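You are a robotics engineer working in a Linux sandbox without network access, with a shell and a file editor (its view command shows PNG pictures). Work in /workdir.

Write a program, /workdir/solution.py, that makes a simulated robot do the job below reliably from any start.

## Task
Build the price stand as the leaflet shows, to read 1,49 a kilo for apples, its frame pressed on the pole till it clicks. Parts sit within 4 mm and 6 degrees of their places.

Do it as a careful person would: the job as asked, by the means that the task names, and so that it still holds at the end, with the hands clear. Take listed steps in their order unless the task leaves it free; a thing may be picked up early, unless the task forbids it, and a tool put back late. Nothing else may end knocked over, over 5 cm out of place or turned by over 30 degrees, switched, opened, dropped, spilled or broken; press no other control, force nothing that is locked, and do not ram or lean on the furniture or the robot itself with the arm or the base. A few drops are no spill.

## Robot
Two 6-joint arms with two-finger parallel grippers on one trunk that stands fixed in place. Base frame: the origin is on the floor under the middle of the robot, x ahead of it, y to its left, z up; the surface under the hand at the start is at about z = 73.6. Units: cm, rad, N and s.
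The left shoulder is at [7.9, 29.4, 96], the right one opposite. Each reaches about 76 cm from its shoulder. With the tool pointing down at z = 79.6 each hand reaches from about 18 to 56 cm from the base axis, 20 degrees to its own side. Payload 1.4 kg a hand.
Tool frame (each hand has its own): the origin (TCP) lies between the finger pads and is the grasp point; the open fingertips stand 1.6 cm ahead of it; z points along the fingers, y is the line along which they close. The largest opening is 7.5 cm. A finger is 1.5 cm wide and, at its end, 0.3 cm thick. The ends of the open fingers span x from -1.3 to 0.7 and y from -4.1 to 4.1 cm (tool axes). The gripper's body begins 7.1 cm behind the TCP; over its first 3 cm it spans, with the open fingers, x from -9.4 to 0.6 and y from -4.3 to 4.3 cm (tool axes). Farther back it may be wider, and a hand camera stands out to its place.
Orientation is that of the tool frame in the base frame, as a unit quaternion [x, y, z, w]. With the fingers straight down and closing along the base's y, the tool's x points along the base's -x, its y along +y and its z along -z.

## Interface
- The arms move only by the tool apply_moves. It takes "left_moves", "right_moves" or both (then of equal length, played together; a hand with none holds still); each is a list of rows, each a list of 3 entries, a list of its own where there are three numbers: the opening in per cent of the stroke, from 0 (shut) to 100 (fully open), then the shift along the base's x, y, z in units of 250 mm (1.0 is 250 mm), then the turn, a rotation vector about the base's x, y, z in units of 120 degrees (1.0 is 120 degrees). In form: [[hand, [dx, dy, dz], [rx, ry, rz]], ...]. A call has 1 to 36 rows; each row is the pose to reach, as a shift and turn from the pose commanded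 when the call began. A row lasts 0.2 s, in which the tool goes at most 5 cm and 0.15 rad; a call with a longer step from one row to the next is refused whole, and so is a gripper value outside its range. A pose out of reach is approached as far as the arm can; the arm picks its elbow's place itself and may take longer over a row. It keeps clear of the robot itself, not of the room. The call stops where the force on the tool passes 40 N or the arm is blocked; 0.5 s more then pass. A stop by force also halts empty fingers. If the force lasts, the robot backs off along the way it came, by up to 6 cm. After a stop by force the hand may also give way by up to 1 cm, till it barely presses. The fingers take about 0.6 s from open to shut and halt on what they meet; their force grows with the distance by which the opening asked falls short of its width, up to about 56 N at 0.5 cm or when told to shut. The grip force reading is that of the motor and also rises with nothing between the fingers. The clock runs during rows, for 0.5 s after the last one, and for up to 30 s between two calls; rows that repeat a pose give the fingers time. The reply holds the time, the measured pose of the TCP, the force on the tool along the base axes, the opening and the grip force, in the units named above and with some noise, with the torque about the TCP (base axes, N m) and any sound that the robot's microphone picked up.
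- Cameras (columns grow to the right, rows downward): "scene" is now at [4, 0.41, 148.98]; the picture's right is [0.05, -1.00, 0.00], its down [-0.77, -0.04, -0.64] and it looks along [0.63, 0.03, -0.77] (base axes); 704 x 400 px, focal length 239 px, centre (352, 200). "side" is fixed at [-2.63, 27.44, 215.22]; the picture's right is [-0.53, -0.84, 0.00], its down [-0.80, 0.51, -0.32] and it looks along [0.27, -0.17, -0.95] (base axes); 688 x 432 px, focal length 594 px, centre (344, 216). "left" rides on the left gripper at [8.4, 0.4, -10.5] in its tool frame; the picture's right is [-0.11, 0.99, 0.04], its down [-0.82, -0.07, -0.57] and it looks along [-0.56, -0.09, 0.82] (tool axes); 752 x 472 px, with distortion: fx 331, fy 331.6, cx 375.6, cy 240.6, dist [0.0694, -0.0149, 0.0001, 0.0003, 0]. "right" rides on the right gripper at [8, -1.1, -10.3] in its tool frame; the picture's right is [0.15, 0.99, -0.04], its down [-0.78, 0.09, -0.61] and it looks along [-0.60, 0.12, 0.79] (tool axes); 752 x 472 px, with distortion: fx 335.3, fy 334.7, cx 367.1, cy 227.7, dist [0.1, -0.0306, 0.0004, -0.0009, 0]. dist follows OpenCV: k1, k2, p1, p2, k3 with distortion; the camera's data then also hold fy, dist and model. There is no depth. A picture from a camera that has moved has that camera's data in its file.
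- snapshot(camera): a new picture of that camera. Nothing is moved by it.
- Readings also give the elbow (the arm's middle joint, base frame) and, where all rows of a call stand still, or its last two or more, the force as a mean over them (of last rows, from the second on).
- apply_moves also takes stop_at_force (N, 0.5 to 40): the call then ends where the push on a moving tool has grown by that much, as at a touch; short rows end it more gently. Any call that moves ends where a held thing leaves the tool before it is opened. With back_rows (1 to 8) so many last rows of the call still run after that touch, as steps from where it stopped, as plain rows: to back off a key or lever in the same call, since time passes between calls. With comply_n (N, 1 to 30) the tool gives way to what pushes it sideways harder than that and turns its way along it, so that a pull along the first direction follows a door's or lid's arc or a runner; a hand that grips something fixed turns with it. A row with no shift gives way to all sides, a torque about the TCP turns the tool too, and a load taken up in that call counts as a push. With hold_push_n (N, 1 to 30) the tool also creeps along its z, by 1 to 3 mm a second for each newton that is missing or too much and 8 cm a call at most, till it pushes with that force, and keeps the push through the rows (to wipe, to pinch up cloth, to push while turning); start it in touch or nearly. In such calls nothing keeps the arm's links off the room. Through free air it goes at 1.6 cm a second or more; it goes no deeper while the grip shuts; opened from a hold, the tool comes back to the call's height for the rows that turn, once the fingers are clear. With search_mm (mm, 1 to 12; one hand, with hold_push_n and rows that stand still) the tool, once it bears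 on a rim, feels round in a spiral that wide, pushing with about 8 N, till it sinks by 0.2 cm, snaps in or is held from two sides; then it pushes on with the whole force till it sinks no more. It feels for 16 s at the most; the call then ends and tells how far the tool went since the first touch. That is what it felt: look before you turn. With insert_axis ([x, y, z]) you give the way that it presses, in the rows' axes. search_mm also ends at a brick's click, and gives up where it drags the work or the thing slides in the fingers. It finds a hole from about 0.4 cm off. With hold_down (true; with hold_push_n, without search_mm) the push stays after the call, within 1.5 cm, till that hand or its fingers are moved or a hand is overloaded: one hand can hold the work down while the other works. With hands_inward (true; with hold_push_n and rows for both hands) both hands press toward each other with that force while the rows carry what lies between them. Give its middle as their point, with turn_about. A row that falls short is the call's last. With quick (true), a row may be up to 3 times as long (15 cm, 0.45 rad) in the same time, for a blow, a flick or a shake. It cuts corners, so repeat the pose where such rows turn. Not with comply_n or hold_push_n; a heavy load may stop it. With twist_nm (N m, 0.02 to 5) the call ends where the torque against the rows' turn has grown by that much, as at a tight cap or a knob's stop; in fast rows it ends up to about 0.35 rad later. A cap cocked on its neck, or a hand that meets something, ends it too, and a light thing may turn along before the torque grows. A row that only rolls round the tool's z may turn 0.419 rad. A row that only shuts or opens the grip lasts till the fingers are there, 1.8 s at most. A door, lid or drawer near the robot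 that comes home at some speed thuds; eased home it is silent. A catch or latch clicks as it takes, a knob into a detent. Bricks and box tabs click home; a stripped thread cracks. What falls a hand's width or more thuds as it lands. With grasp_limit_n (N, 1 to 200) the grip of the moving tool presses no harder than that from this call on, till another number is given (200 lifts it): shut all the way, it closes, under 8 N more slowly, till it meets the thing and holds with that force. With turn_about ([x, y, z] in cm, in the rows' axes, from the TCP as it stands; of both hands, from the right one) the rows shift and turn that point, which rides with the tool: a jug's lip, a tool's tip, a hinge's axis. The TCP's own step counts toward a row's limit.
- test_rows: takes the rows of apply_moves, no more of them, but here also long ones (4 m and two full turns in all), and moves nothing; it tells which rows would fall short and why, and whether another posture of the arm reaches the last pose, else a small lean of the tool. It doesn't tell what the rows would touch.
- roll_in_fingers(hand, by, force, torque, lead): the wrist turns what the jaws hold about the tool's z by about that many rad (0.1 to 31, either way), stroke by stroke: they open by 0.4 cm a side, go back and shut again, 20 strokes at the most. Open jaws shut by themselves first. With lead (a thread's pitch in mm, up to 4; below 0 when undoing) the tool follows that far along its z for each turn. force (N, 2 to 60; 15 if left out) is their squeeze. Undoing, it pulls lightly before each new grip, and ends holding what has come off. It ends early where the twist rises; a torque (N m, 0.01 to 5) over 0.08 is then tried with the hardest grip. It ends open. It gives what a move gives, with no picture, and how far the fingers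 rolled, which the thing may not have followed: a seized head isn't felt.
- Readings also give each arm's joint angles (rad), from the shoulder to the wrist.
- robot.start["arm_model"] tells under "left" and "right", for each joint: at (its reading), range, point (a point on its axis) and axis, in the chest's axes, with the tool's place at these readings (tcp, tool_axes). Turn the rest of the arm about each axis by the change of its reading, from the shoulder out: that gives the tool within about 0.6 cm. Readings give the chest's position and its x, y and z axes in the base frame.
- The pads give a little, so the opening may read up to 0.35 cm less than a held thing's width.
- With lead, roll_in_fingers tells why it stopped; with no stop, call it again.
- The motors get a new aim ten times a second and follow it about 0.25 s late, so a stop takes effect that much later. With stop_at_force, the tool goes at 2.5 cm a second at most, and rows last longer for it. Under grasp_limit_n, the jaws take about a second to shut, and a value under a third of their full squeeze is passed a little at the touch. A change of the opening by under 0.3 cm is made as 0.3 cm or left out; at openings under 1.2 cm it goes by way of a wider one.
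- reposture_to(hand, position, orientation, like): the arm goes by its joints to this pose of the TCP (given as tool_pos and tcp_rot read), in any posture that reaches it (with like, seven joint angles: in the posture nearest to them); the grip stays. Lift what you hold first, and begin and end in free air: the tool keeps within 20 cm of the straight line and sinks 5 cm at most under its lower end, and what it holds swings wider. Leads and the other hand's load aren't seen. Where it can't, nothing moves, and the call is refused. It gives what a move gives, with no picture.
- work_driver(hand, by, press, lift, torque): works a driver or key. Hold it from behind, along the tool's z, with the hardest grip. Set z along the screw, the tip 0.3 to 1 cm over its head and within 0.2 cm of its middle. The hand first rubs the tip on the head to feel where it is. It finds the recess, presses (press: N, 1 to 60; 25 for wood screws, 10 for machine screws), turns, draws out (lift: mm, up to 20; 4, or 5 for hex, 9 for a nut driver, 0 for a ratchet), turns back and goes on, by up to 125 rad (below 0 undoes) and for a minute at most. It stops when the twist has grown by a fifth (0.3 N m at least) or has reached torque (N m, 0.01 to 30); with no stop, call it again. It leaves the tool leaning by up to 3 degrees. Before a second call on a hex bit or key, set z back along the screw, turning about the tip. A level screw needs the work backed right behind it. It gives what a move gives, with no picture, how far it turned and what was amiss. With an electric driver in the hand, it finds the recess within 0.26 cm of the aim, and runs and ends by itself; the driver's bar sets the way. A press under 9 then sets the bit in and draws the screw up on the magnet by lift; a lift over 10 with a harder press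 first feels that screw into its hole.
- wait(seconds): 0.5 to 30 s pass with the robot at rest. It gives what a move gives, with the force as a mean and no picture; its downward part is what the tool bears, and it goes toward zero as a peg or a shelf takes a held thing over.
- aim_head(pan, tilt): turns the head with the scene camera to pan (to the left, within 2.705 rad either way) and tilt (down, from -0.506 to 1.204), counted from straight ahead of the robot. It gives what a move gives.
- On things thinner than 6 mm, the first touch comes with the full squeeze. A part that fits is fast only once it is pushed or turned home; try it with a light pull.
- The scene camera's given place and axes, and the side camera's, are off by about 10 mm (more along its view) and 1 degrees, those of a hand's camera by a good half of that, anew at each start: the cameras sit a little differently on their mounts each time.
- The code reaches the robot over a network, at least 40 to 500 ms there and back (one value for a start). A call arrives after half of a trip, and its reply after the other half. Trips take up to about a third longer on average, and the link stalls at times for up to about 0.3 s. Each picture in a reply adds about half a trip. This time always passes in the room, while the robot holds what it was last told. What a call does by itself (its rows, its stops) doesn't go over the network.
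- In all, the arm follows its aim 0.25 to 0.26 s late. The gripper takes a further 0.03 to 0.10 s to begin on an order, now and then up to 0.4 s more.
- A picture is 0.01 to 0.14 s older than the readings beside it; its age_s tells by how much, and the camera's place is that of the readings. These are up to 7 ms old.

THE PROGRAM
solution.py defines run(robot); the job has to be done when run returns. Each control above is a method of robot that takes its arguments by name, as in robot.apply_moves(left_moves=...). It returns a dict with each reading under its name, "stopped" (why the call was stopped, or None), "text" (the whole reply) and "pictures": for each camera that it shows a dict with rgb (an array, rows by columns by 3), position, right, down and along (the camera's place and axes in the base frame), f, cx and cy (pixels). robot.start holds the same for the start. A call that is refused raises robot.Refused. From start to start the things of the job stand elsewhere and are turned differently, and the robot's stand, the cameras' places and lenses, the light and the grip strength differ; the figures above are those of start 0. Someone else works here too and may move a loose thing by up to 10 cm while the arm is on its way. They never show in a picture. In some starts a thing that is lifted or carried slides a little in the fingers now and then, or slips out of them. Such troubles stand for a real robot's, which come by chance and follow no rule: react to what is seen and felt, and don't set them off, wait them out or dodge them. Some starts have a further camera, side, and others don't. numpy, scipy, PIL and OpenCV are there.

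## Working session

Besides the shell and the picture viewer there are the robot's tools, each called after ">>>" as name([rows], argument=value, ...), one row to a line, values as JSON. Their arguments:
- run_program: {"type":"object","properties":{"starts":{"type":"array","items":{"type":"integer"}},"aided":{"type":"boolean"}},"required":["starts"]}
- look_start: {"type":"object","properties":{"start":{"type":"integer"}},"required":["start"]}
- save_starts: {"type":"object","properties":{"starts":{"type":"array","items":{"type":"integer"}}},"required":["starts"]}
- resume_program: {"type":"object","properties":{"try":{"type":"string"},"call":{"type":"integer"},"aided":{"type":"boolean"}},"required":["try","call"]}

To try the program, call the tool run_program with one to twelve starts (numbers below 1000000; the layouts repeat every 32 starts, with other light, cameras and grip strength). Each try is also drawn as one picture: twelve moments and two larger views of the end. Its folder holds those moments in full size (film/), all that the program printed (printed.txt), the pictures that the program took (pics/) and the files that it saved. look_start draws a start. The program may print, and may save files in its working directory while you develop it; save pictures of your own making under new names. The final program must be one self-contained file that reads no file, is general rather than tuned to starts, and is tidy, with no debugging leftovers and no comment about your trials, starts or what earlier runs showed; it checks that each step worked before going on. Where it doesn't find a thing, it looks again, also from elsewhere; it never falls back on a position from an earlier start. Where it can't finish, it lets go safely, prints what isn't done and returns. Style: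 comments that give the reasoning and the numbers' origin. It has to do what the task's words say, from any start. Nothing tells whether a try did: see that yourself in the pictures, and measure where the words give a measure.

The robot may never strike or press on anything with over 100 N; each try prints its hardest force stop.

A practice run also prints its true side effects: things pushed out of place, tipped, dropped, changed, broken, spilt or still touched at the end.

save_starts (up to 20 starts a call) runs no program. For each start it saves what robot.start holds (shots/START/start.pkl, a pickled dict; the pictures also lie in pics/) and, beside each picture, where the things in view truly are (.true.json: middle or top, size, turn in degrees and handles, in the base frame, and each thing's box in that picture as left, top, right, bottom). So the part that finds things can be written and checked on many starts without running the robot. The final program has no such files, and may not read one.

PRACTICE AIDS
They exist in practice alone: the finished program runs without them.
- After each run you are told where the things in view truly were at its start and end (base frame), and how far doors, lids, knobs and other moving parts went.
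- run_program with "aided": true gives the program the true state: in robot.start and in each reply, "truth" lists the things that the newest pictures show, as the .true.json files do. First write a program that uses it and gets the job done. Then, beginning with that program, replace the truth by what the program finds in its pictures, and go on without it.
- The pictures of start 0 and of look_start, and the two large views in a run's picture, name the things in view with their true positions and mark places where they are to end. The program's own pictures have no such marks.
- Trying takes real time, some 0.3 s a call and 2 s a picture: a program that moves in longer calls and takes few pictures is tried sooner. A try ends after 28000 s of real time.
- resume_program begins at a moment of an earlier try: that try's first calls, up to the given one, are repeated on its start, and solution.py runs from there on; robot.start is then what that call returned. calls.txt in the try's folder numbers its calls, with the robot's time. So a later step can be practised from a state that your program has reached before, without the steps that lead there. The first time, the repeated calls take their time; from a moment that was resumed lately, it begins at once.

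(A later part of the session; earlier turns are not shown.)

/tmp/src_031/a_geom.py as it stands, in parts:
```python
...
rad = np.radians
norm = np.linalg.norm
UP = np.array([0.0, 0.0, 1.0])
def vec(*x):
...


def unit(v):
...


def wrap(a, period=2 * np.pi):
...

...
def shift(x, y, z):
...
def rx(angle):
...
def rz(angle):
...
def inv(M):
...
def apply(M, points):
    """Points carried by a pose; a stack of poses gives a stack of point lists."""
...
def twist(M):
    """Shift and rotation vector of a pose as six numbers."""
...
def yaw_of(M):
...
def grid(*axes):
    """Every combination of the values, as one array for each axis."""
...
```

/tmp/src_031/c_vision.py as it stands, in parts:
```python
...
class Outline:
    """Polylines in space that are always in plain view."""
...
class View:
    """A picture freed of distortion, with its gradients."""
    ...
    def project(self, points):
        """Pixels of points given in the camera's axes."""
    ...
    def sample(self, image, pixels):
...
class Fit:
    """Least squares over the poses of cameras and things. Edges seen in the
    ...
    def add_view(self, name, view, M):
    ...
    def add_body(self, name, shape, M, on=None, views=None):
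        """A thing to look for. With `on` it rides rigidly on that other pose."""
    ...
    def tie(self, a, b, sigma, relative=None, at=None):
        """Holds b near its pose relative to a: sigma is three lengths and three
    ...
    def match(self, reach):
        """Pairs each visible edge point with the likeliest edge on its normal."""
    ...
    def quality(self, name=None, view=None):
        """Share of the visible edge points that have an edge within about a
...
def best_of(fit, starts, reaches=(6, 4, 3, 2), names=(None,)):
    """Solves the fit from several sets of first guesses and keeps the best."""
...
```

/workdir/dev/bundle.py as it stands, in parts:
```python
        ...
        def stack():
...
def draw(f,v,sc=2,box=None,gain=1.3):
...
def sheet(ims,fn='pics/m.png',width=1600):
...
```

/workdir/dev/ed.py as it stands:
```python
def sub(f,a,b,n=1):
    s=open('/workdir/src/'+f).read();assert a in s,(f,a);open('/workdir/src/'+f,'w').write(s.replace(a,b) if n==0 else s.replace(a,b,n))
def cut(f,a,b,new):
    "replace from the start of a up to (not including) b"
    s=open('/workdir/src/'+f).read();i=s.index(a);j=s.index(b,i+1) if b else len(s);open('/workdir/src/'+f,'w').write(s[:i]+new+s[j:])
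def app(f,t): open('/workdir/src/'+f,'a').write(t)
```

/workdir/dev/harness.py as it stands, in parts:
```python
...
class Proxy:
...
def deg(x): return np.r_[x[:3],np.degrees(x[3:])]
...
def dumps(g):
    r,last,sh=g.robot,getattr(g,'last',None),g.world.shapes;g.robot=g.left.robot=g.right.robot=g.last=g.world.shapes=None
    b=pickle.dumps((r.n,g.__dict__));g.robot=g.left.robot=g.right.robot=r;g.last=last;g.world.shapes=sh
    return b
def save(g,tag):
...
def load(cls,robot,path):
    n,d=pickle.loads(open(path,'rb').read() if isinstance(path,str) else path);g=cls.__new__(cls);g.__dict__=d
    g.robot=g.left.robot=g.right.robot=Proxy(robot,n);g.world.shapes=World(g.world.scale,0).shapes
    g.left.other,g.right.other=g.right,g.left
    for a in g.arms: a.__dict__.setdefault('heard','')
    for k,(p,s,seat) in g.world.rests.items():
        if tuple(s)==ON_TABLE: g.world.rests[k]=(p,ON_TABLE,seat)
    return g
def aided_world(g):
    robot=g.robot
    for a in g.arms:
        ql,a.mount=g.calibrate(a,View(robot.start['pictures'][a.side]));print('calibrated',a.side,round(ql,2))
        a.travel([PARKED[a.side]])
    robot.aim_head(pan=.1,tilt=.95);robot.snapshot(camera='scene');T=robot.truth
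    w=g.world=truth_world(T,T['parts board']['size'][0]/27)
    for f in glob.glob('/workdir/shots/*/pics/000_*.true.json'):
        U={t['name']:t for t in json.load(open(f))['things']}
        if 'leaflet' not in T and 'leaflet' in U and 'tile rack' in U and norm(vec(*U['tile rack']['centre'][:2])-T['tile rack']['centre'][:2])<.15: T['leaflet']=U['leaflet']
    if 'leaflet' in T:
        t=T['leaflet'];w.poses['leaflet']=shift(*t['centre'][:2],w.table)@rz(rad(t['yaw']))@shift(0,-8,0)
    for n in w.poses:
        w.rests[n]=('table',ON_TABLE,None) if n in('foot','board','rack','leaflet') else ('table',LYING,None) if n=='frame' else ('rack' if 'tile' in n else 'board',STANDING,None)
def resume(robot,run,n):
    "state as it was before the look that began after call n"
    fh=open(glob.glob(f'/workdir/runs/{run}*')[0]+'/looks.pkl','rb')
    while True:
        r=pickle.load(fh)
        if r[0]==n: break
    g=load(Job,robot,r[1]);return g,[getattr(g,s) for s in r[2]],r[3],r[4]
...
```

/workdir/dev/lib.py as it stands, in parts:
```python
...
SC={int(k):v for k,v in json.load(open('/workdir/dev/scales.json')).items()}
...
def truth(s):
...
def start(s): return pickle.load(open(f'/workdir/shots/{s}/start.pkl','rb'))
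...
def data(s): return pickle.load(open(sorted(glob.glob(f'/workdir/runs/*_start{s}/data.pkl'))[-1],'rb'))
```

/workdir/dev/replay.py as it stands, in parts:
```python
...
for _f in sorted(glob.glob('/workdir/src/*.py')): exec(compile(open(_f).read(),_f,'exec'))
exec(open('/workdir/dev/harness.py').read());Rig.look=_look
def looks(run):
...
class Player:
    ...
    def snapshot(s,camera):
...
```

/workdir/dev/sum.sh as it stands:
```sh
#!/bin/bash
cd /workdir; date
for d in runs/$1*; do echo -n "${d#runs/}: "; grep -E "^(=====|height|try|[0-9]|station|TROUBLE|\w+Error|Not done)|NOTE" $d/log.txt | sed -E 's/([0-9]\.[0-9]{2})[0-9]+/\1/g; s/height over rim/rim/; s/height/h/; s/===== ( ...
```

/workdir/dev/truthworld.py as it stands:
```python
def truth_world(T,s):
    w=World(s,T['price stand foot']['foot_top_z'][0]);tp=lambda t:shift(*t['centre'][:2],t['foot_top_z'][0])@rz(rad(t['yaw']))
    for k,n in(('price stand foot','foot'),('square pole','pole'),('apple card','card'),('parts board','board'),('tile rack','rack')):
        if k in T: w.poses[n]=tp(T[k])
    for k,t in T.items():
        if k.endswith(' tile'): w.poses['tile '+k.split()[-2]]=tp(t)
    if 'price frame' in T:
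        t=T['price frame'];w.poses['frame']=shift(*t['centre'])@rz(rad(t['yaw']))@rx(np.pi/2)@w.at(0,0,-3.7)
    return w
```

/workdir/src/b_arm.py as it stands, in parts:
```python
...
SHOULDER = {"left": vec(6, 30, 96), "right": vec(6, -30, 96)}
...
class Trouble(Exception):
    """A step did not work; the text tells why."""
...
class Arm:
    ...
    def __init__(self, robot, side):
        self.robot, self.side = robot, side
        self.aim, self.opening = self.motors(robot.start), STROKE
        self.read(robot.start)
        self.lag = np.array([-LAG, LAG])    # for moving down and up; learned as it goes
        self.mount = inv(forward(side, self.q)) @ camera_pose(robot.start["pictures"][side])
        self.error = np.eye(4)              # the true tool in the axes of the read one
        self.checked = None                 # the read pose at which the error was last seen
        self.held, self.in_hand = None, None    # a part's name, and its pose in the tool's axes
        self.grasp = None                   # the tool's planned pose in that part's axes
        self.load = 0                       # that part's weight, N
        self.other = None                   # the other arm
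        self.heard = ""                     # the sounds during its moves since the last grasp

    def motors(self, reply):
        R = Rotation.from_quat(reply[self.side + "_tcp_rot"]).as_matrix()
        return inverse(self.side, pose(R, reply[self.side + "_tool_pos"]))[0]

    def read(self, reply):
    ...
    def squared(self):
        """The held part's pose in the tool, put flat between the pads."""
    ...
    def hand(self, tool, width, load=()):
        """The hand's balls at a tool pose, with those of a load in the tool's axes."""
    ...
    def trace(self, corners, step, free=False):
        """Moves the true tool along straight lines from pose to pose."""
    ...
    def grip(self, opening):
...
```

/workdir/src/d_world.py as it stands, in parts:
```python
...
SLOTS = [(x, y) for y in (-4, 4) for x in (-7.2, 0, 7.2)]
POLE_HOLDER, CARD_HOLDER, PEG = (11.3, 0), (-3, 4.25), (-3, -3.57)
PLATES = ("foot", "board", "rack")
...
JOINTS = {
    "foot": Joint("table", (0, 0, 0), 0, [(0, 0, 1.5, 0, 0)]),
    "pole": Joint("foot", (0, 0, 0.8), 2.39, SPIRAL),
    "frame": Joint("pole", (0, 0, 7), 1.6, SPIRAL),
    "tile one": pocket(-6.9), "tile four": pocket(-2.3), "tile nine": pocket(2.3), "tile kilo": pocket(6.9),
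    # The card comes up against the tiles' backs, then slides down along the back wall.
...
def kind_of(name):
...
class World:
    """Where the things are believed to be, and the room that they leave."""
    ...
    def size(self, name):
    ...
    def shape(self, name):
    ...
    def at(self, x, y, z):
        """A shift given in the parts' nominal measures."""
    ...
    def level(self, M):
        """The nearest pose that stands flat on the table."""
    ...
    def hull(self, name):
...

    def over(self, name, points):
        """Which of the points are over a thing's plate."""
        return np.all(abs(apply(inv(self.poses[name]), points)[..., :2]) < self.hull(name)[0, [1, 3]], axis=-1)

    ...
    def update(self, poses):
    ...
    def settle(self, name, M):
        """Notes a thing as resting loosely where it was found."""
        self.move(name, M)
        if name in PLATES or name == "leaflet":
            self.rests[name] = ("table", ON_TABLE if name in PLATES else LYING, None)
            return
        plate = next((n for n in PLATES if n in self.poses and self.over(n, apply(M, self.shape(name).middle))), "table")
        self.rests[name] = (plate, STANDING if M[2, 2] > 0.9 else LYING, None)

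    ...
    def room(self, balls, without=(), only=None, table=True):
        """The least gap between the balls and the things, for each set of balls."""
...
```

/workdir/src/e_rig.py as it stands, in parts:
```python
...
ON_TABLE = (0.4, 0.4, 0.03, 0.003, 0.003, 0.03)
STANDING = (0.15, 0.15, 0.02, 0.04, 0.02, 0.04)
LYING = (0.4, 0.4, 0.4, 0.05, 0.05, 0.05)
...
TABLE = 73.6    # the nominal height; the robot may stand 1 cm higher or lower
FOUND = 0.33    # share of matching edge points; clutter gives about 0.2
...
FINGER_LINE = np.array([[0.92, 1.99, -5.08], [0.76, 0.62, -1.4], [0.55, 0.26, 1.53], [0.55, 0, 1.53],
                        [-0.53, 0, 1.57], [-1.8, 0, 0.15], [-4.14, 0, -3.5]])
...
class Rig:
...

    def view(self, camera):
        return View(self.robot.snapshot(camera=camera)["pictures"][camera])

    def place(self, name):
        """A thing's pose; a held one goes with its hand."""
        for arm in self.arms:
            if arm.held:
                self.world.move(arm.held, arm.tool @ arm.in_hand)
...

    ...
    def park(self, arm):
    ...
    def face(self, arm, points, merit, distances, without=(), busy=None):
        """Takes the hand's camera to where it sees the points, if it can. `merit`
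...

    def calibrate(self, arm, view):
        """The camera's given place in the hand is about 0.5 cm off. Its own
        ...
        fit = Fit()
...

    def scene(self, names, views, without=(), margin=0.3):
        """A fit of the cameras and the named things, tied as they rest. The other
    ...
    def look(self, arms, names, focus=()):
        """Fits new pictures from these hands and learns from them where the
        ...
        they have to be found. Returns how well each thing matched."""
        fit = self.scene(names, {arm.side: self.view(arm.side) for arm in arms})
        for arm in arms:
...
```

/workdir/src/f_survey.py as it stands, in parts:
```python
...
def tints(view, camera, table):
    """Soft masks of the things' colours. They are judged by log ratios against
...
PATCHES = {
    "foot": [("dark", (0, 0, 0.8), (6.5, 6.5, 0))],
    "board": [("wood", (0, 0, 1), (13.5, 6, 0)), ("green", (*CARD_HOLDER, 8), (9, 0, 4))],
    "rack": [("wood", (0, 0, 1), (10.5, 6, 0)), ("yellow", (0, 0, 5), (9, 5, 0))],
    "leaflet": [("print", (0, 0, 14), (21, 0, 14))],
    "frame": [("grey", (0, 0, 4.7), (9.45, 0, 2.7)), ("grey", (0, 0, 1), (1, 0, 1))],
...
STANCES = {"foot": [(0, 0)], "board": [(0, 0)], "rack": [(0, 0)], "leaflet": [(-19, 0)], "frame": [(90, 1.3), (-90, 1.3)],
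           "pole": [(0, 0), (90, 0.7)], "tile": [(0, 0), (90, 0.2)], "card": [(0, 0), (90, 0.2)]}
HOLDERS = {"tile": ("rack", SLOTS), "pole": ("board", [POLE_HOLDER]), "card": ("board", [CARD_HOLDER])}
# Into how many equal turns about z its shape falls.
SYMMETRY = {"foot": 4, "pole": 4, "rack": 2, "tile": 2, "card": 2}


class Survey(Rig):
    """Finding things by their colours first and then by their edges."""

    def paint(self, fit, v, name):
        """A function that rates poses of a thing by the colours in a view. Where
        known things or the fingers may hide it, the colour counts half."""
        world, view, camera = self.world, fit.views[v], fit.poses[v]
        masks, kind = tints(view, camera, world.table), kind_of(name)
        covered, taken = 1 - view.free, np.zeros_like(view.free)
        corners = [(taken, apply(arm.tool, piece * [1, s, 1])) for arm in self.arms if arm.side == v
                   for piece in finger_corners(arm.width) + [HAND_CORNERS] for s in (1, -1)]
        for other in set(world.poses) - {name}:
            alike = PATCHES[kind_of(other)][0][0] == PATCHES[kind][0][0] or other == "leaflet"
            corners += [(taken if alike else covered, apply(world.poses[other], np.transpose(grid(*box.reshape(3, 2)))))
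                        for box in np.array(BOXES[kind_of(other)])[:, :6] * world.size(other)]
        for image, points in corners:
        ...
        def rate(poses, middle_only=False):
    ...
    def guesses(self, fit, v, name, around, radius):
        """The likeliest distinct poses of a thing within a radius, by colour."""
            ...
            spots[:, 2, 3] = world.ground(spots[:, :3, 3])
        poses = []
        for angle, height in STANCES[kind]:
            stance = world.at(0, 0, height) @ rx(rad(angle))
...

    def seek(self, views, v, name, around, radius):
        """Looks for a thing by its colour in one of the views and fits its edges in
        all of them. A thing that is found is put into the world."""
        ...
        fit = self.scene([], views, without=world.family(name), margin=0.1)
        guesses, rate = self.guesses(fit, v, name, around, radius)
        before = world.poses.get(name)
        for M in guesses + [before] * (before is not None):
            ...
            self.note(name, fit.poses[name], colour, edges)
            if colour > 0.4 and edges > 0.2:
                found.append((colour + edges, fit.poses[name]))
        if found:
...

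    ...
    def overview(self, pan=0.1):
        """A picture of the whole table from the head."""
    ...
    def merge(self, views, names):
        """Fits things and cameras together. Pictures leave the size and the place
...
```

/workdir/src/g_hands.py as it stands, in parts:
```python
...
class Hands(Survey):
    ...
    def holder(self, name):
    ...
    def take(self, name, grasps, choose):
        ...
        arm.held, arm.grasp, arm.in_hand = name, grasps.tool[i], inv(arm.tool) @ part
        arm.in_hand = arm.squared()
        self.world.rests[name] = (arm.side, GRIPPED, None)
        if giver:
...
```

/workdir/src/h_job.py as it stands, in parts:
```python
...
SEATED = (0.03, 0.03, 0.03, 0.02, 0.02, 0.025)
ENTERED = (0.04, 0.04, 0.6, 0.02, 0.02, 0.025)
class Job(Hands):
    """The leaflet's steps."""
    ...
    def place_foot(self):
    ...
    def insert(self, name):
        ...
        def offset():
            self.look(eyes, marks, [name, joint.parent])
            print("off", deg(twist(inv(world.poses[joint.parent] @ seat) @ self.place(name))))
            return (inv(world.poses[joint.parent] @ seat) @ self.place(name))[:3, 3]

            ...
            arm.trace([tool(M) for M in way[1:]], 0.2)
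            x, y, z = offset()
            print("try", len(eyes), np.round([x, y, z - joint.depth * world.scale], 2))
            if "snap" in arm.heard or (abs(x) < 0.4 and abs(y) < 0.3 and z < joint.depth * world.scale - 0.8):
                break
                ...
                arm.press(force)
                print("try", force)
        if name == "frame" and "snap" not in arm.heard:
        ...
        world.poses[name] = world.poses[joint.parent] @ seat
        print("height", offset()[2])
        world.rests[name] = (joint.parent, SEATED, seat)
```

```bash
cd /workdir; cat > /tmp/e.py <<'E'
exec(open('dev/ed.py').read())
cut('f_survey.py','''        poses = []
        for angle''','''    def seek(''','''        chosen, corners = [], np.transpose(grid(*world.hull(name)[0].reshape(3, 2))) + UP
        for angle, height in STANCES[kind]:
            stance = world.at(0, 0, height) @ rx(rad(angle))
            stance = shift(*-apply(stance, world.size(name) * vec(*PATCHES[kind][0][1]))[:2], 0) @ stance
            share = rate(spots @ rz(-np.pi / 2) @ stance, True)
            likely = spots[np.argsort(-share)[:np.clip(np.sum(share > 0.2), 1, 1500)]]
            yaws = rad(np.arange(0, 360 / (SYMMETRY.get(kind, 1) if angle == 0 else 1), 7.5))
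            yaws = yaws[np.sin(yaws) < -0.5] if kind == "leaflet" else yaws     # it is read from the front
            poses = (likely[:, None] @ rz(yaws) @ stance).reshape(-1, 4, 4)
            score, points = rate(poses), apply(poses, corners)
            for _ in range(6 // len(STANCES[kind])):
                i = np.argmax(score)
                chosen.append(poses[i])
                score[norm(points - points[i], axis=2).max(1) < 4 * step] = 0
        return chosen, rate

''')
E
python3 /tmp/e.py
python3 dev/sv1.py $(seq 96 101) | sed 's/  */ /g' > /tmp/o1 & python3 dev/sv1.py $(seq 102 107) | sed 's/  */ /g' >/tmp/o2; wait; cat /tmp/o1 /tmp/o2 | grep -v head | sed -E 's/ [0-5] \([^)]*\)//g'
cat > dev/sv2.py <<'E'
exec(open('dev/lib.py').read())
ims=[];out=[]
for s in range(96,108):
    d=data(s);tw=truth_world(d['truth'],SC[s%32]);g=Job.__new__(Job);g.__dict__,views=pickle.load(open(f'/tmp/sv{s}.pkl','rb'));w=g.world
    f=g.scene([],views);view=views['right'];cam=f.poses['right'];red=tints(view,cam,w.table)['red']
    for n in w.poses:
        if 'tile' not in n: continue
        m=min((m for m in tw.poses if 'tile' in m),key=lambda m:norm((tw.poses[m]-w.poses[n])[:3,3]))
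        z,x=grid(np.linspace(5.8,0,117),np.linspace(-2,2,81));px=view.project(apply(inv(cam)@w.poses[n],np.c_[x,0*x-.2,z]*w.scale)).reshape(117,81,2)
        im=view.sample(view.rgb,px);r=view.sample(red,px);out.append((s,m,r))
        ims.append(np.vstack([im,np.dstack([(np.clip(r/1.5,0,1)*255).astype('uint8')]*3)]))
pickle.dump(out,open('/tmp/tiles.pkl','wb'));sheet(ims,width=81*24)
E
python3 dev/sv2.py
```

```text
 0.2 0.2 0.3 0.2 0.0 0.2 pole (1.44, 0.9) 0.1 card (1.56, 0.76) 0.2 aflet (1.27, 0.83) 9.0 frame (1.47, 0.76) 0.2 21s
 0.1 0.2 0.2 0.6 0.1 0.1 pole (1.39, 0.73) 0.0 card (1.62, 0.78) 0.2 aflet (1.22, 0.74) 9.0 frame (1.61, 0.85) 0.1 19s
 0.1 0.3 0.2 0.0 0.1 0.0 pole (1.25, 0.67) 0.1 card (1.52, 0.7) 0.3 aflet (1.11, 0.71) 9.0 frame (1.65, 0.82) 0.2 20s
 0.1 0.3 0.3 0.1 0.1 0.1 pole (1.3, 0.73) 0.1 card (1.57, 0.74) 0.1 aflet (1.15, 0.74) 9.0 frame (1.56, 0.75) 0.2 20s
 0.1 0.1 0.2 0.2 0.1 0.1 pole (1.42, 0.77) 0.1 card (1.59, 0.78) 0.0 aflet (1.3, 0.82) 9.0 frame (1.5, 0.83) 0.1 20s
 0.1 0.1 0.1 0.2 0.1 0.2 pole (1.01, 0.48) 0.1 card (1.43, 0.66) 0.2 aflet (1.18, 0.78) 9.0 frame (1.46, 0.76) 0.6 18s
 0.1 0.1 0.1 0.2 0.2 0.2 pole (1.09, 0.42) 0.1 card (1.62, 0.82) 0.1 aflet (1.25, 0.83) 9.0 frame (1.48, 0.84) 0.1 21s
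 0.1 0.2 0.1 0.2 0.1 0.2 pole (1.27, 0.78) 0.1 card (1.51, 0.74) 0.3 aflet (1.17, 0.79) 9.0 frame (1.47, 0.76) 0.2 19s
 0.2 0.2 0.2 0.2 0.1 0.1 pole (1.4, 0.79) 0.1 card (1.47, 0.68) 0.2 aflet (1.21, 0.78) 9.0 frame (1.43, 0.76) 0.2 19s
 0.1 0.1 0.2 0.1 0.1 0.2 pole (1.29, 0.56) 0.0 card (1.63, 0.82) 0.1 aflet (1.0, 0.72) 9.0 frame (1.62, 0.89) 0.2 18s
 0.2 0.2 0.3 0.1 0.1 0.1 pole (1.16, 0.5) 0.1 card (1.48, 0.72) 0.1 aflet (1.1, 0.7) 9.0 frame (1.51, 0.8) 0.2 19s
 0.4 0.1 0.1 0.1 0.3 0.1 pole (1.37, 0.75) 0.1 card (1.62, 0.82) 0.2 aflet (1.25, 0.8) 9.0 frame (1.4, 0.65) 0.5 19s
```

View /workdir/pics/m.png

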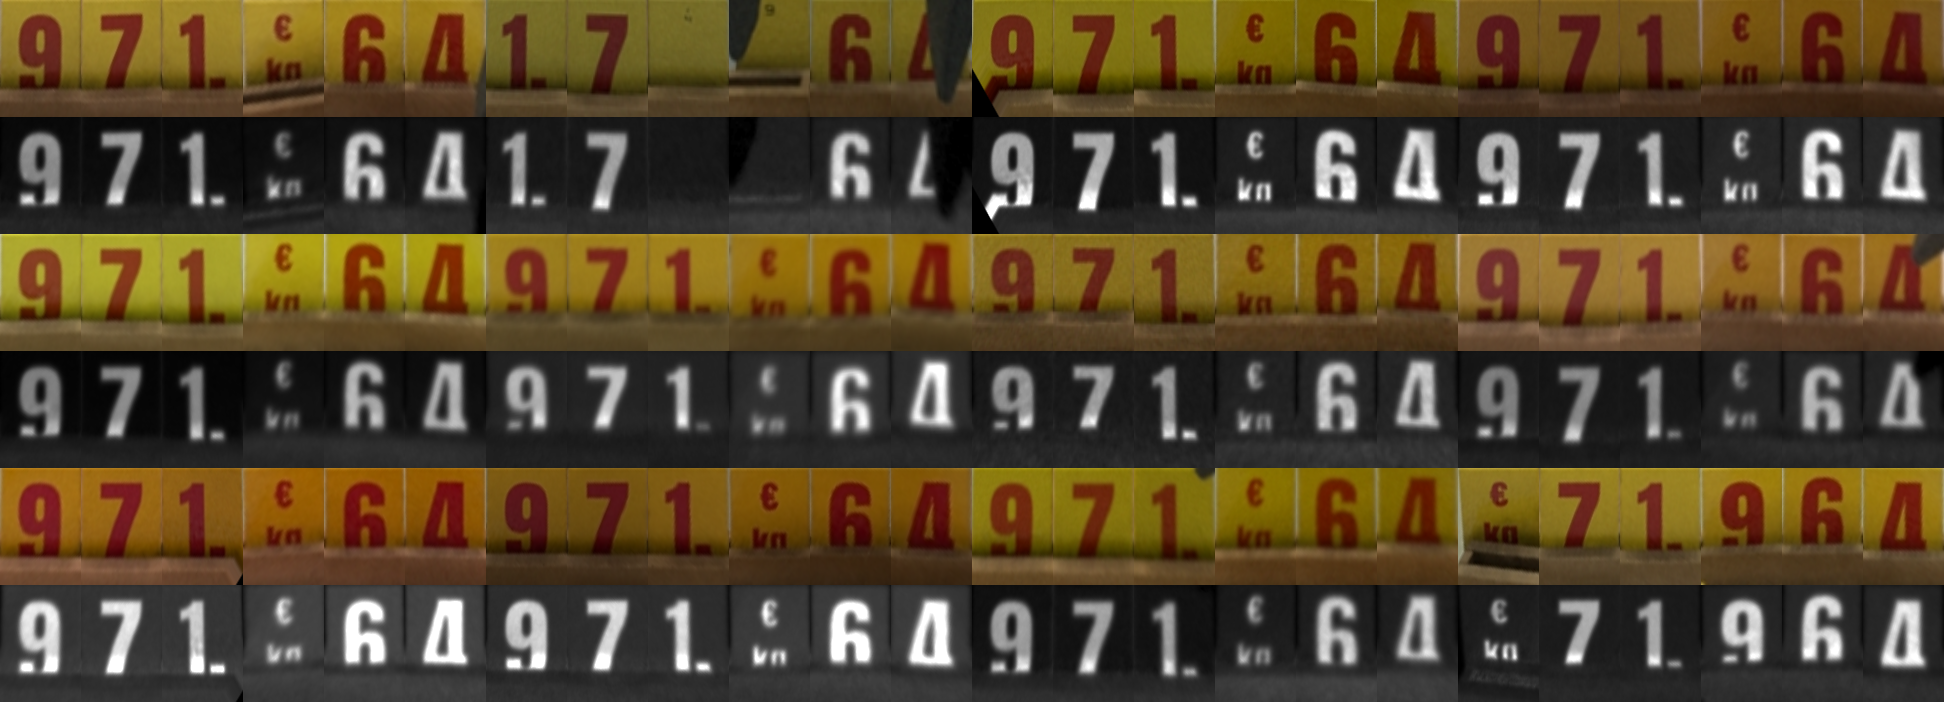

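```bash
cd /workdir; cat > /tmp/a.py <<'E'
import pickle,numpy as np,cv2
out=pickle.load(open('/tmp/tiles.pkl','rb'));T={}
def cells(r,dx=0,dz=0):
    z=5.15-.3*np.arange(12)+dz;x=.25*(np.arange(10)-4.5)+dx
    X,Z=np.meshgrid((x+2)*20,(5.8-z)*20);return cv2.remap(r,X.astype('f'),Z.astype('f'),1)
for s,m,r in out:
    c=cells(r)
    if s in(96,98,99,104,105) and c.std()>.1: T.setdefault(m,[]).append((c-np.percentile(c,10))/(np.percentile(c,97)-np.percentile(c,10)))
T={m:np.mean(v,0)>.45 for m,v in T.items()};print(list(T))
for i in range(12): print(' '.join(''.join('.#'[int(b)] for b in t[i]) for t in T.values()))
res=[]
for s,m,r in out:
    sc={k:max(np.corrcoef(cells(r,dx,dz).ravel(),t.ravel())[0,1] for dx in np.arange(-.3,.31,.1) for dz in np.arange(-.3,.31,.1)) for k,t in T.items()}
    res.append((round(sc[m],2),round(max(v for k,v in sc.items() if k!=m),2),round(float(cells(r).std()),2),s,m))
for r in sorted(res)[:8]: print(*r)
print(sorted(round(float(r[0]-r[1]),2) for r in res)[:12],sorted(r[2] for r in res)[:6])
E
python3 /tmp/a.py; python3 - <<'E'
exec(open('/workdir/dev/lib.py').read())
for s in (0,1,11,15):
    T=truth(s);R=T['tile rack'];M=inv(shift(*R['centre'])@rz(rad(R['yaw'])))
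    print(s,R['centre'],R['yaw'],[(k.split()[-2],apply(M,t['centre'])[:2].round(1).tolist(),round(wrap(t['yaw']-R['yaw'],360))) for k,t in T.items() if k.endswith('tile')])
E
```

```text
['tile nine', 'tile seven', 'tile one', 'tile kilo', 'tile six', 'tile four']
.......... .......... .......... .......... .......... ..........
...####... .########. ...##..... ....##.... ..######.. ...#####..
..######.. .########. .####..... ...###.... ..#######. ...#####..
.###..###. .....####. .####..... ...###.... .###..###. ...#####..
.###..###. .....###.. ..###..... ....##.... .###...... ..######..
.###..###. .....###.. ..###..... .......... .###...... ..##.###..
.###..###. ....###... ..###..... .......... .#######.. ..##.###..
.########. ....###... ..###..... .......... .########. .###.###..
..#######. ...####... ...##..... ..#....... .###..###. .##..###..
......###. ...###.... ..###..... ..##.###.. .###..###. .##..###..
......###. ...###.... ..###..... ..##.###.. .###..###. .########.
.###..###. ..####.... ..###..##. ..##.#.#.. ..##..##.. .########.
0.25 0.46 0.05 97 tile nine
0.39 0.33 0.01 97 tile kilo
0.39 0.68 0.36 97 tile four
0.83 0.47 0.26 107 tile kilo
0.83 0.55 0.33 103 tile four
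0.84 0.53 0.22 96 tile kilo
0.85 0.54 0.24 104 tile kilo
0.85 0.55 0.17 101 tile kilo
[-0.29, -0.21, 0.06, 0.17, 0.18, 0.19, 0.19, 0.19, 0.19, 0.2, 0.2, 0.2] [0.01, 0.05, 0.15, 0.17, 0.17, 0.2]
0 [45.0, -19.9, 74.9] -76.0 [('one', [6.9, -3.8], 0), ('four', [7.0, 3.6], 0), ('nine', [-6.9, -3.7], 0), ('kilo', [-7.3, 5.0], -9), ('seven', [-0.0, -3.8], 0), ('six', [-0.0, 3.7], 0)]
1 [46.9, -30.2, 75.4] -99.0 [('one', [-7.1, -3.9], 0), ('four', [7.2, 3.8], 0), ('nine', [-6.5, 5.0], 178), ('kilo', [7.2, -3.9], -180), ('seven', [0.0, -3.8], 0), ('six', [0.1, 3.9], 0)]
11 [42.5, -24.0, 75.5] -78.0 [('one', [7.0, -4.0], 0), ('four', [7.0, 3.7], 0), ('nine', [-6.9, 3.7], 0), ('kilo', [-8.0, -2.8], 6), ('seven', [0.1, -4.0], 0), ('six', [0.1, 3.8], 0)]
15 [45.8, -20.7, 75.8] -112.0 [('one', [-7.0, 3.7], -180), ('four', [7.0, 3.7], 0), ('nine', [-7.0, -3.8], 0), ('kilo', [7.0, -3.7], -180), ('seven', [0.0, -3.8], 0), ('six', [0.0, 3.7], 0)]
```

```bash
cd /workdir; cat > /tmp/e.py <<'E'
exec(open('dev/ed.py').read())
sub('f_survey.py','''SYMMETRY = {"foot": 4, "pole": 4, "rack": 2, "tile": 2, "card": 2}
''','''SYMMETRY = {"foot": 4, "pole": 4, "rack": 2, "tile": 2, "card": 2}
# The tiles' red figures as far as they show above the rack, in cells of 2.5 by 3 mm.
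FIGURES = dict(zip(("one", "four", "nine", "kilo", "six", "seven"), np.reshape([c == "#" for c in "".join("""
    .......... .......... .......... .......... .......... ..........
    ...##..... ...#####.. ...####... ....##.... ..######.. .########.
    .####..... ...#####.. ..######.. ...###.... ..#######. .########.
    .####..... ...#####.. .###..###. ...###.... .###..###. .....####.
    ..###..... ..######.. .###..###. ....##.... .###...... .....###..
    ..###..... ..##.###.. .###..###. .......... .###...... .....###..
    ..###..... ..##.###.. .###..###. .......... .#######.. ....###...
    ..###..... .###.###.. .########. .......... .########. ....###...
    ..###..... .##..###.. ..#######. ..#....... .###..###. ...####...
    ..###..... .##..###.. ......###. ..##.###.. .###..###. ...###....
    ..###..... .########. ......###. ..##.###.. .###..###. ...###....
    ..###..##. .########. .###..###. ..##.#.#.. ..##..##.. ..####....
    """.split())], (12, 6, 10)).swapaxes(0, 1).reshape(6, -1)))
ANYWHERE = (48, 0), 62      # middle and radius of the table's part within reach
''')
sub('f_survey.py','''            if colour > 0.4 and edges > 0.2:
                found.append((colour + edges, fit.poses[name]))''','''            if colour > 0.3 and edges > 0.2 and colour + edges > 0.8:
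                found.append((colour + 1.5 * edges, fit.poses[name]))''')
sub('f_survey.py','''    def seek(self, views, v, name, around, radius):
''','''    def seek(self, views, v, name, radius, around=None):
''')
sub('f_survey.py','self.guesses(fit, v, name, around, radius)\n','self.guesses(fit, v, name, world.middle(name) if around is None else around, radius)\n')
sub('f_survey.py','ANYWHERE = (48, 0), 62      # middle and radius','ANYWHERE = 62, (48, 0)      # radius and middle')
sub('d_world.py','''    def over(self''','''    def middle(self, name):
        return apply(self.poses[name], self.shape(name).middle)

    def over(self''')
sub('d_world.py','self.over(n, apply(M, self.shape(name).middle))','self.over(n, self.middle(name))')
app('f_survey.py','''
    def close_up(self, spot, direction):
        """A picture of a spot by the nearer hand that gets there, from about that
        direction. The plates in view show where its camera truly is."""
        for arm in sorted(self.arms, key=lambda arm: norm(SHOULDER[arm.side] - spot)):
            self.park(arm.other)
            if self.face(arm, spot + 3 * np.r_[np.eye(3), -np.eye(3)[:2]], lambda u: 3 * u @ unit(direction), (20, 25, 30)):
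                self.look([arm], PLATES)
                return {arm.side: arm.view}, arm.side
        raise Trouble("no hand gets to look there")

    def figure(self, views, v, name):
        """Reads a tile or the card and turns its pose the right way round. Gives
        the figure, "apples" or "back", or None where the view is too poor."""
        world, view, camera = self.world, views[v], self.scene([], views).poses[v]
        masks = tints(view, camera, world.table)
        squarely = unit(world.middle(name) - camera[:3, 3]) @ world.poses[name][:3, 1]
        M = world.poses[name] @ rz(np.pi * (squarely < 0))

        def sample(tint, x, z):
            points = np.stack([x, 0 * x - 0.2, z], axis=-1) * world.scale
            return view.sample(masks[tint] * view.free, view.project(apply(inv(camera) @ M, points)))

        if abs(squarely) < 0.25:
            return None
        if name == "card":
            x, z = grid(np.arange(-7, 7.5), np.arange(7, 11.5))
            red = sample("red", x[None], z[None])
            label = "apples" if np.percentile(red, 90) > max(np.median(red) + 0.4, 0.1) else "back"
        else:
            z, x = grid(5.15 - 0.3 * np.arange(12), 0.25 * np.arange(-4.5, 5))
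            if sample("yellow", x[None], z[None]).mean() < 0.85:
                return None
            dx, dz = grid(*[np.linspace(-0.3, 0.3, 7)] * 2)
            red = sample("red", x + dx[:, None], z + dz[:, None])
            (second, _), (best, label) = sorted((np.corrcoef(bitmap, red)[0, 1:].max(), label)
                                                for label, bitmap in FIGURES.items())[-2:]
            # The right figure correlates by over 0.8, and print varies by over 0.15.
            if np.median(red.std(1)) < 0.08:
                label = "back"
            elif best < max(0.72, second + 0.1):
                return None
        world.poses[name] = M @ rz(np.pi * (label == "back"))
        return label

    def read_tiles(self, views, v):
        """Names the tiles after their figures. One that is turned away is looked
        at from behind, unless it is the only one left."""
        world = self.world
        labels = {name: None for name in world.poses if kind_of(name) == "tile"}
        for attempt in range(6):
            for name in labels:
                if labels[name] not in FIGURES:
                    labels[name] = self.figure(views, v, name) or labels[name]
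            unread = sorted((name for name in labels if labels[name] not in FIGURES), key=lambda n: world.middle(n)[0])
            left = set(FIGURES) - set(labels.values())
            if len(left) == len(unread) == 1 and labels[unread[0]]:
                labels[unread.pop()] = left.pop()
            if not unread or not any("tile " + label in JOINTS for label in left):
                break
            name = unread[attempt % len(unread)]
            views, v = self.close_up(world.middle(name) + 2 * UP, world.poses[name][:3, :3] @ [self.rng.normal(0, 0.2), -1, 0.6])
        for label in FIGURES:
            names = [name for name in labels if labels[name] == label]
            if len(names) == 1:
                world.poses["tile " + label], world.rests["tile " + label] = world.poses.pop(names[0]), world.rests.pop(names[0])
            elif "tile " + label in JOINTS:
                raise Trouble(f"the tile {label} can't be told from the others")

    def find(self, name, spot):
        """Looks for a part round a spot with the hands, from a new side each time."""
        for attempt in range(4):
            views, v = self.close_up(vec(*spot[:2], self.world.table + 3), apply(rz(2.0 * attempt), [-0.7, 0, 1]))
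            if self.seek(views, v, name, 16, spot) and (kind_of(name) not in ("tile", "card") or self.figure(views, v, name)):
                return
        raise Trouble(f"the {name} can't be found")

    def survey(self, attempt):
        """Finds everything: roughly from the head, then closely with both hands."""
        self.world, self.head_error = World(1.0, TABLE), np.eye(4)
        for arm in self.arms:
            arm.error, arm.checked = np.eye(4), None
            self.park(arm)
            self.calibrate(arm)
        views = self.overview(0.1 + 0.25 * attempt * (-1) ** attempt)
        for anew in (True, False):      # the second time with the things' size known
            for name in PLATES:
                if not self.seek(views, "scene", name, *(ANYWHERE if anew else [5])):
                    raise Trouble(f"the {name} can't be found")
            for name, (plate, spot) in HOLDERS.items():
                self.world.settle(name, self.world.poses[plate] @ self.world.at(*spot, 1))
            self.merge(views, list(self.world.poses))
        others = [name for name in ("leaflet", "frame") if self.seek(views, "scene", name, *ANYWHERE)]
        seen = {name: inv(self.head @ self.head_error) @ self.world.poses[name] for name in others}
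        eyes = dict(zip(sorted(("board", "rack"), key=lambda n: -self.world.middle(n)[1]), self.arms))
        for plate, arm in eyes.items():
            M = self.world.poses[plate]
            front = unit(UP - M[:3, 1] * np.sign(M[0, 1]))
            if not self.face(arm, apply(M, np.transpose(grid([-7, 7], [-4, 4], [4.5]))), lambda u: 3 * u @ front,
                             (29, 33), self.world.poses):
                raise Trouble(f"no hand gets to look at the {plate}")
            self.look([arm], [plate], [plate])
            views[arm.side] = arm.view
        self.merge(views, PLATES)
        self.world.update({name: self.head @ self.head_error @ M for name, M in seen.items()})
        for name in others:
            self.seek(views, "scene", name, 6)
        for name, (plate, _) in HOLDERS.items():
            if not any(self.seek(views, eyes[plate].side, name, radius) for radius in (3.5 if plate == "rack" else 7, 16)):
                self.find(name, self.world.middle(name))
        if not self.figure(views, "scene", "card"):
            self.find("card", self.world.middle("card"))
        self.read_tiles(views, eyes["rack"].side)
        if "frame" not in others:       # only the card can hide it from the head
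            self.find("frame", self.world.middle("card") + [10, 0, 0])
''')
sub('f_survey.py','''HOLDERS = {"tile": ("rack", SLOTS), "pole": ("board", [POLE_HOLDER]), "card": ("board", [CARD_HOLDER])}
''','''# Where to look first for the parts that have a holder.
HOLDERS = {"card": ("board", CARD_HOLDER), "pole": ("board", POLE_HOLDER),
           **{f"tile {k + 1}": ("rack", slot) for k, slot in enumerate(SLOTS)}}
''')
cut('e_rig.py','    def view(self','    def place(','')
sub('b_arm.py','''    def motors(self''','''    def snapshot(self):
        self.view = View(self.robot.snapshot(camera=self.side)["pictures"][self.side])
        return self.view

    def motors(self''')
sub('b_arm.py','''        self.other = None  ''','''        self.view = None                    # its camera's last picture
        self.other = None  ''')
sub('e_rig.py','self.view(arm.side)','arm.snapshot()')
cut('e_rig.py','    def calibrate(','    def scene(','''    def calibrate(self, arm):
        """The camera's given place in the hand is about 0.5 cm off. Its own
        fingers show the true one, which is what grasping needs. Of two pictures
        with different backgrounds, the one that matches better is taken."""
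        line, results = FINGER_LINE + [0, arm.width / 2, 0], []
        for view in (View(self.robot.start["pictures"][arm.side]), arm.snapshot()):
            fit = Fit()
            fit.add_view("camera", view, arm.given_mount)
            fit.tie("base", "camera", (0.4, 0.4, 0.7, 0.01, 0.01, 0.01))
            fit.add_body("fingers", Outline([line, line * [1, -1, 1]]), np.eye(4), on="base")
            best_of(fit, [{"camera": shift(x, y, z) @ arm.given_mount} for z in (-1.2, 0, 1.2)
                          for x, y in ((0, 0), (0.5, 0), (-0.5, 0), (0, 0.5), (0, -0.5))], (16, 8, 4, 2))
            results.append((fit.quality()[0], fit.poses["camera"]))
        quality, arm.mount = max(results, key=lambda result: result[0])
        self.note("calibrated", [r[0] for r in results], twist(inv(results[0][1]) @ results[1][1]))
        if quality < FOUND:
            raise Trouble(f"the {arm.side} camera doesn't show its fingers")

''')
sub('b_arm.py','        self.mount = inv(forward','        self.mount = self.given_mount = inv(forward')
sub('g_hands.py','''        arm.in_hand = arm.squared()
''','''        arm.in_hand, arm.heard, arm.firm = arm.squared(), "", arm.width
''')
sub('b_arm.py','''        self.load = 0   ''','''        self.firm = None                    # the opening at which it was gripped
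        self.load = 0   ''')
sub('h_job.py','''            x, y, z = offset()
            print("try", len(eyes), np.round([x, y, z - joint.depth * world.scale], 2))
            if "snap" in arm.heard or (abs(x) < 0.4 and abs(y) < 0.3 and z < joint.depth * world.scale - 0.8):''','''            x, y, z = (0, 0, 0) if "snap" in arm.heard else offset()
            self.note("try", len(eyes), np.round([x, y, z - joint.depth * world.scale], 2))
            if abs(x) < 0.4 and abs(y) < 0.3 and z < joint.depth * world.scale - 0.8:''')
sub('h_job.py','''            print("off", deg(twist(inv(world.poses[joint.parent] @ seat) @ self.place(name))))
''','''            self.note("off", twist(inv(world.poses[joint.parent] @ seat) @ self.place(name)))
''')
sub('h_job.py','''print("try", force)''','''self.note("try", force)''')
sub('h_job.py','''        print("height", offset()[2])
        world.rests[name] = (joint.parent, SEATED, seat)''','''        height = 0 if name == "frame" else offset()[2]     # the click vouches for the frame
        self.note("height", height)
        if height > 0.35:
            raise Trouble(f"the {name} sits {height:.1f} cm too high")
        world.rests[name] = (joint.parent, SEATED, seat)

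    def withdraw(self):
        """Takes both arms away from the things, an empty hand along its fingers
        and a full one upward, and notes a part that has left its hand."""
        for arm in self.arms:
            if arm.held:
                arm.grip(0)
                if arm.width < 0.6 * arm.firm - 0.02:
                    self.world.settle(arm.held, self.world.level(self.place(arm.held)))
                    arm.held, arm.load = None, 0
        for arm in sorted(self.arms, key=lambda arm: bool(arm.held)):
            with contextlib.suppress(Trouble):
                if self.room(arm, arm.q) < 2:
                    arm.trace([shift(0, 0, 5) @ arm.tool if arm.held else arm.tool @ shift(0, 0, -5)], 0.6)
            arm.error = np.eye(4)
            self.park(arm)

    def recover(self, name):
        """After a trouble: stands back and sees where things are now."""
        self.withdraw()
        views = self.overview()
        for plate in PLATES:
            if not self.holder(plate):
                self.seek(views, "scene", plate, 14)
        if not (self.holder(name) or name in PLATES or self.world.rests[name][1] is ENTERED):
            self.seek(views, "scene", name, 25)
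            self.find(name, self.world.middle(name))

    def step(self, name, attempt):
        if name == "survey":
            self.withdraw()
            return self.survey(attempt)
        if attempt:
            self.recover(name)
        return self.place_foot() if name == "foot" else self.insert(name)

    def build(self):
        steps = ["survey", *JOINTS]
        for k, name in enumerate(steps):
            self.note("=====", name)
            for attempt in range(4):
                try:
                    self.step(name, attempt)
                    break
                except Trouble as trouble:
                    print(f"Trouble with the {name}: {trouble}")
            else:
                print("Not done:", ", ".join(steps[k:]))
                break
        self.withdraw()


def run(robot):
    Job(robot).build()
''')
s=open('dev/harness.py').read()
s=s.replace("    b=pickle.dumps((r.n,g.__dict__));","    vs=[a.view for a in g.arms];g.left.view=g.right.view=None\n    b=pickle.dumps((r.n,g.__dict__));g.left.view,g.right.view=vs;")
s=s.replace("        if tuple(s)==ON_TABLE: g.world.rests[k]=(p,ON_TABLE,seat)","        for S in (ON_TABLE,ENTERED,SEATED,LYING,STANDING):\n            if tuple(s)==S: g.world.rests[k]=(p,S,seat)")
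s=s.replace(s[s.index('def aided_world'):s.index('def resume')],'')
s+='''
def note(self,*a):
    if len(a)==4 and np.shape(a[1])==(4,4): print('    cand',a[0],a[1][:3,3],'yaw %.0f up %.2f col %.2f edge %.2f'%(np.degrees(yaw_of(a[1])),a[1][2,2],a[2],a[3]))
    else: print(*[deg(x) if np.shape(x)==(6,) else np.round(x,2) if not isinstance(x,str) else x for x in a])
    if a[0]=='=====': save(self,'before_'+a[1].split()[-1]);print('time %.0f'%(time.time()-T0))
T0=time.time()
Survey.note=note
_seek=Survey.seek
def seek(self,views,v,name,*a):
    t=time.time();r=_seek(self,views,v,name,*a);print(f' seek[{self.robot.n}]',name,v,r,'%.1fs'%(time.time()-t),self.world.rests.get(name,[0])[0])
    if name in('tile 6',) or len(views)==1 and (v!='scene' or 'tile one' in self.world.poses):
        f=self.scene([n for n in self.world.poses if not self.holder(n)],views);f.match(2)
        for k in views: cv2.imwrite(f'k{self.robot.n:03d}s{k[0]}.jpg',draw(f,k,2,True)[...,::-1],[1,88])
    return r
Survey.seek=seek
_figure=Survey.figure
def figure(self,views,v,name):
    r=_figure(self,views,v,name);print(' figure',name,v,r);return r
Survey.figure=figure
def run(robot):
    g=Job(Proxy(robot));g.build();save(g,'end');print('time %.0f'%(time.time()-T0),'calls',g.robot.n)
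'''
open('dev/harness.py','w').write(s)
s=open('dev/sum.sh').read().replace('TROUBLE|','TROUBLE|Trouble|');open('dev/sum.sh','w').write(s)
E
python3 /tmp/e.py; tail -c 200 src/d_world.py; dev/build.sh dev/harness.py dev/quiet.py
```

```text
[-1], corner)), None)
            if way:
                tree.append(way)
                ways.append(way)
        if len(ways) == 2:
            return ways[0][1:] + ways[1][-2::-1]
    return None
1982 solution.py
```

>>> run_program(starts=[128,129])

```text
start 128: the program ran to its end; ended at 670 s after 303 calls; force stops 0; side effects: none; picture: runs/038_start128/film.png
truly, at the start (base frame, cm): price stand foot middle [42.3, 10.0, 75.1], turned -28.0 degrees; square pole middle [40.8, 26.0, 78.7], turned -90.0 degrees; figure one tile middle [43.0, -27.5, 77.4], turned -76.0 degrees; figure four tile middle [50.2, -25.8, 77.4], turned -76.0 degrees; figure nine tile middle [39.7, -14.1, 77.4], turned -76.0 degrees; kilo tile middle [48.1, -11.6, 77.4], turned -85.0 degrees; apple card middle [44.3, 40.0, 80.6], turned -87.0 degrees; price frame middle [35.9, 45.5, 75.6], turned -48.0 degrees; figure seven tile middle [41.3, -20.8, 77.4], turned -76.0 degrees; figure six tile middle [48.6, -19.0, 77.4], turned -76.0 degrees; tile rack middle [45.0, -19.9, 74.9], turned -76.0 degrees; parts board middle [40.2, 36.9, 75.2], turned -87.0 degrees; leaflet middle [66.5, 15.3, 86.9], turned -84.0 degrees
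truly, at the end (base frame, cm): price stand foot middle [27.8, 8.3, 75.1], turned -134.0 degrees; square pole middle [27.7, 8.3, 78.5], turned -134.0 degrees; figure one tile middle [22.6, 12.5, 86.6], turned -44.0 degrees; figure four tile middle [25.8, 9.5, 86.6], turned -44.0 degrees; figure nine tile middle [29.0, 6.4, 86.6], turned -44.0 degrees; kilo tile middle [32.2, 3.4, 86.6], turned -44.0 degrees; apple card middle [27.9, 8.5, 89.8], turned -44.0 degrees; price frame middle [27.7, 8.3, 84.7], turned -44.0 degrees; parts board middle [40.2, 36.9, 75.2], turned -87.0 degrees; figure seven tile middle [41.6, -20.8, 77.4], turned -75.0 degrees

start 129: the program ran to its end; ended at 705 s after 279 calls; force stops 0; side effects: none; picture: runs/038_start129/film.png
truly, at the start (base frame, cm): price stand foot middle [41.2, -0.3, 75.6], turned -21.0 degrees; square pole middle [50.9, 9.6, 79.3], turned -167.0 degrees; figure one tile middle [44.2, -22.6, 77.9], turned -99.0 degrees; figure four tile middle [49.5, -37.9, 77.9], turned -99.0 degrees; figure nine tile middle [52.8, -24.6, 77.9], turned 79.0 degrees; kilo tile middle [41.9, -36.7, 77.9], turned 81.0 degrees; apple card middle [54.3, 24.1, 81.2], turned -86.0 degrees; price frame middle [40.2, 25.8, 75.8], turned -130.0 degrees; figure seven tile middle [43.1, -29.6, 77.9], turned -99.0 degrees; parts board middle [50.1, 20.8, 75.7], turned -86.0 degrees; tile rack middle [46.9, -30.2, 75.4], turned -99.0 degrees; figure six tile middle [50.7, -30.9, 77.9], turned -99.0 degrees
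truly, at the end (base frame, cm): price stand foot middle [30.4, -2.4, 75.6], turned -25.0 degrees; square pole middle [30.4, -2.4, 79.1], turned 153.0 degrees; figure one tile middle [24.1, 0.2, 87.5], turned -27.0 degrees; figure four tile middle [28.1, -1.8, 87.5], turned -27.0 degrees; figure nine tile middle [32.2, -3.8, 87.5], turned -27.0 degrees; kilo tile middle [36.2, -5.9, 87.5], turned -27.0 degrees; apple card middle [30.6, -2.1, 90.8], turned -27.0 degrees; price frame middle [30.4, -2.4, 85.5], turned -27.0 degrees; figure seven tile middle [43.1, -29.6, 77.9], turned -99.0 degrees; figure six tile middle [50.7, -30.9, 77.9], turned -99.0 degrees; tile rack middle [46.9, -30.2, 75.4], turned -99.0 degrees
```

```bash
cd /workdir; dev/sum.sh 038; grep -E "calibrated|figure|^time" runs/038_start129/log.txt | tr '\n' ';'
```

```text
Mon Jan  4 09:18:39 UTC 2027
038_start128: |survey |foot |pole try 2 [ 0.14 0.38 -0. ] try 2 [ 0.02 -0.16 -1.28] h -0.04 |frame try 2 [ 0.08 -0.05 -1.04]  [115] apply_moves: NOTE ['heard: snap'] try 12 h 0 |one try 2 [ 0.03 0.02 -0.78] try 2 [-0.01 0.01 -0.81] h 0.04 |four try 2 [ 0.11 0.02 -1.51] h 0.02 |nine try 2 [-0.02 0.05 -1.6 ] h 0.02 |kilo try 2 [ 0.02 0.04 -1.37] h 0.03 |card try 2 [-0.1 -0. -2.13] h 0.05 
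038_start129: |survey |foot |pole try 2 [-0.03 0.02 -1.14] h -0.05 |frame try 2 [ 0.07 0.01 -1.19]  [116] apply_moves: NOTE ['heard: snap'] try 12 h 0 |one try 2 [-0.07 0.03 -1.47] h 0.02 |four try 2 [ 0.08 0.03 -1.28] h 0.02 |nine try 2 [-0.01 0.04 -1.27] h 0.02 |kilo try 2 [ 0.07 0.02 -1.62] h 0.01 |card try 2 [-0.16 0.16 -1.94] h 0.04 
time 0;calibrated [0.93 0.93] [ 0.03 -0.    0.02 -0.   -0.13  0.08];calibrated [0.92 0.93] [ 0.01  0.01 -0.01  0.02 -0.05 -0.03]; figure card scene apples; figure tile 1 right one; figure tile 2 right seven; figure tile 3 right back; figure tile 4 right back; figure tile 5 right six; figure tile 6 right four; figure tile 3 right kilo; figure tile 4 right None;time 51;time 91;time 176;time 320;time 397;time 482;time 566;time 665;time 793 calls 279;
```

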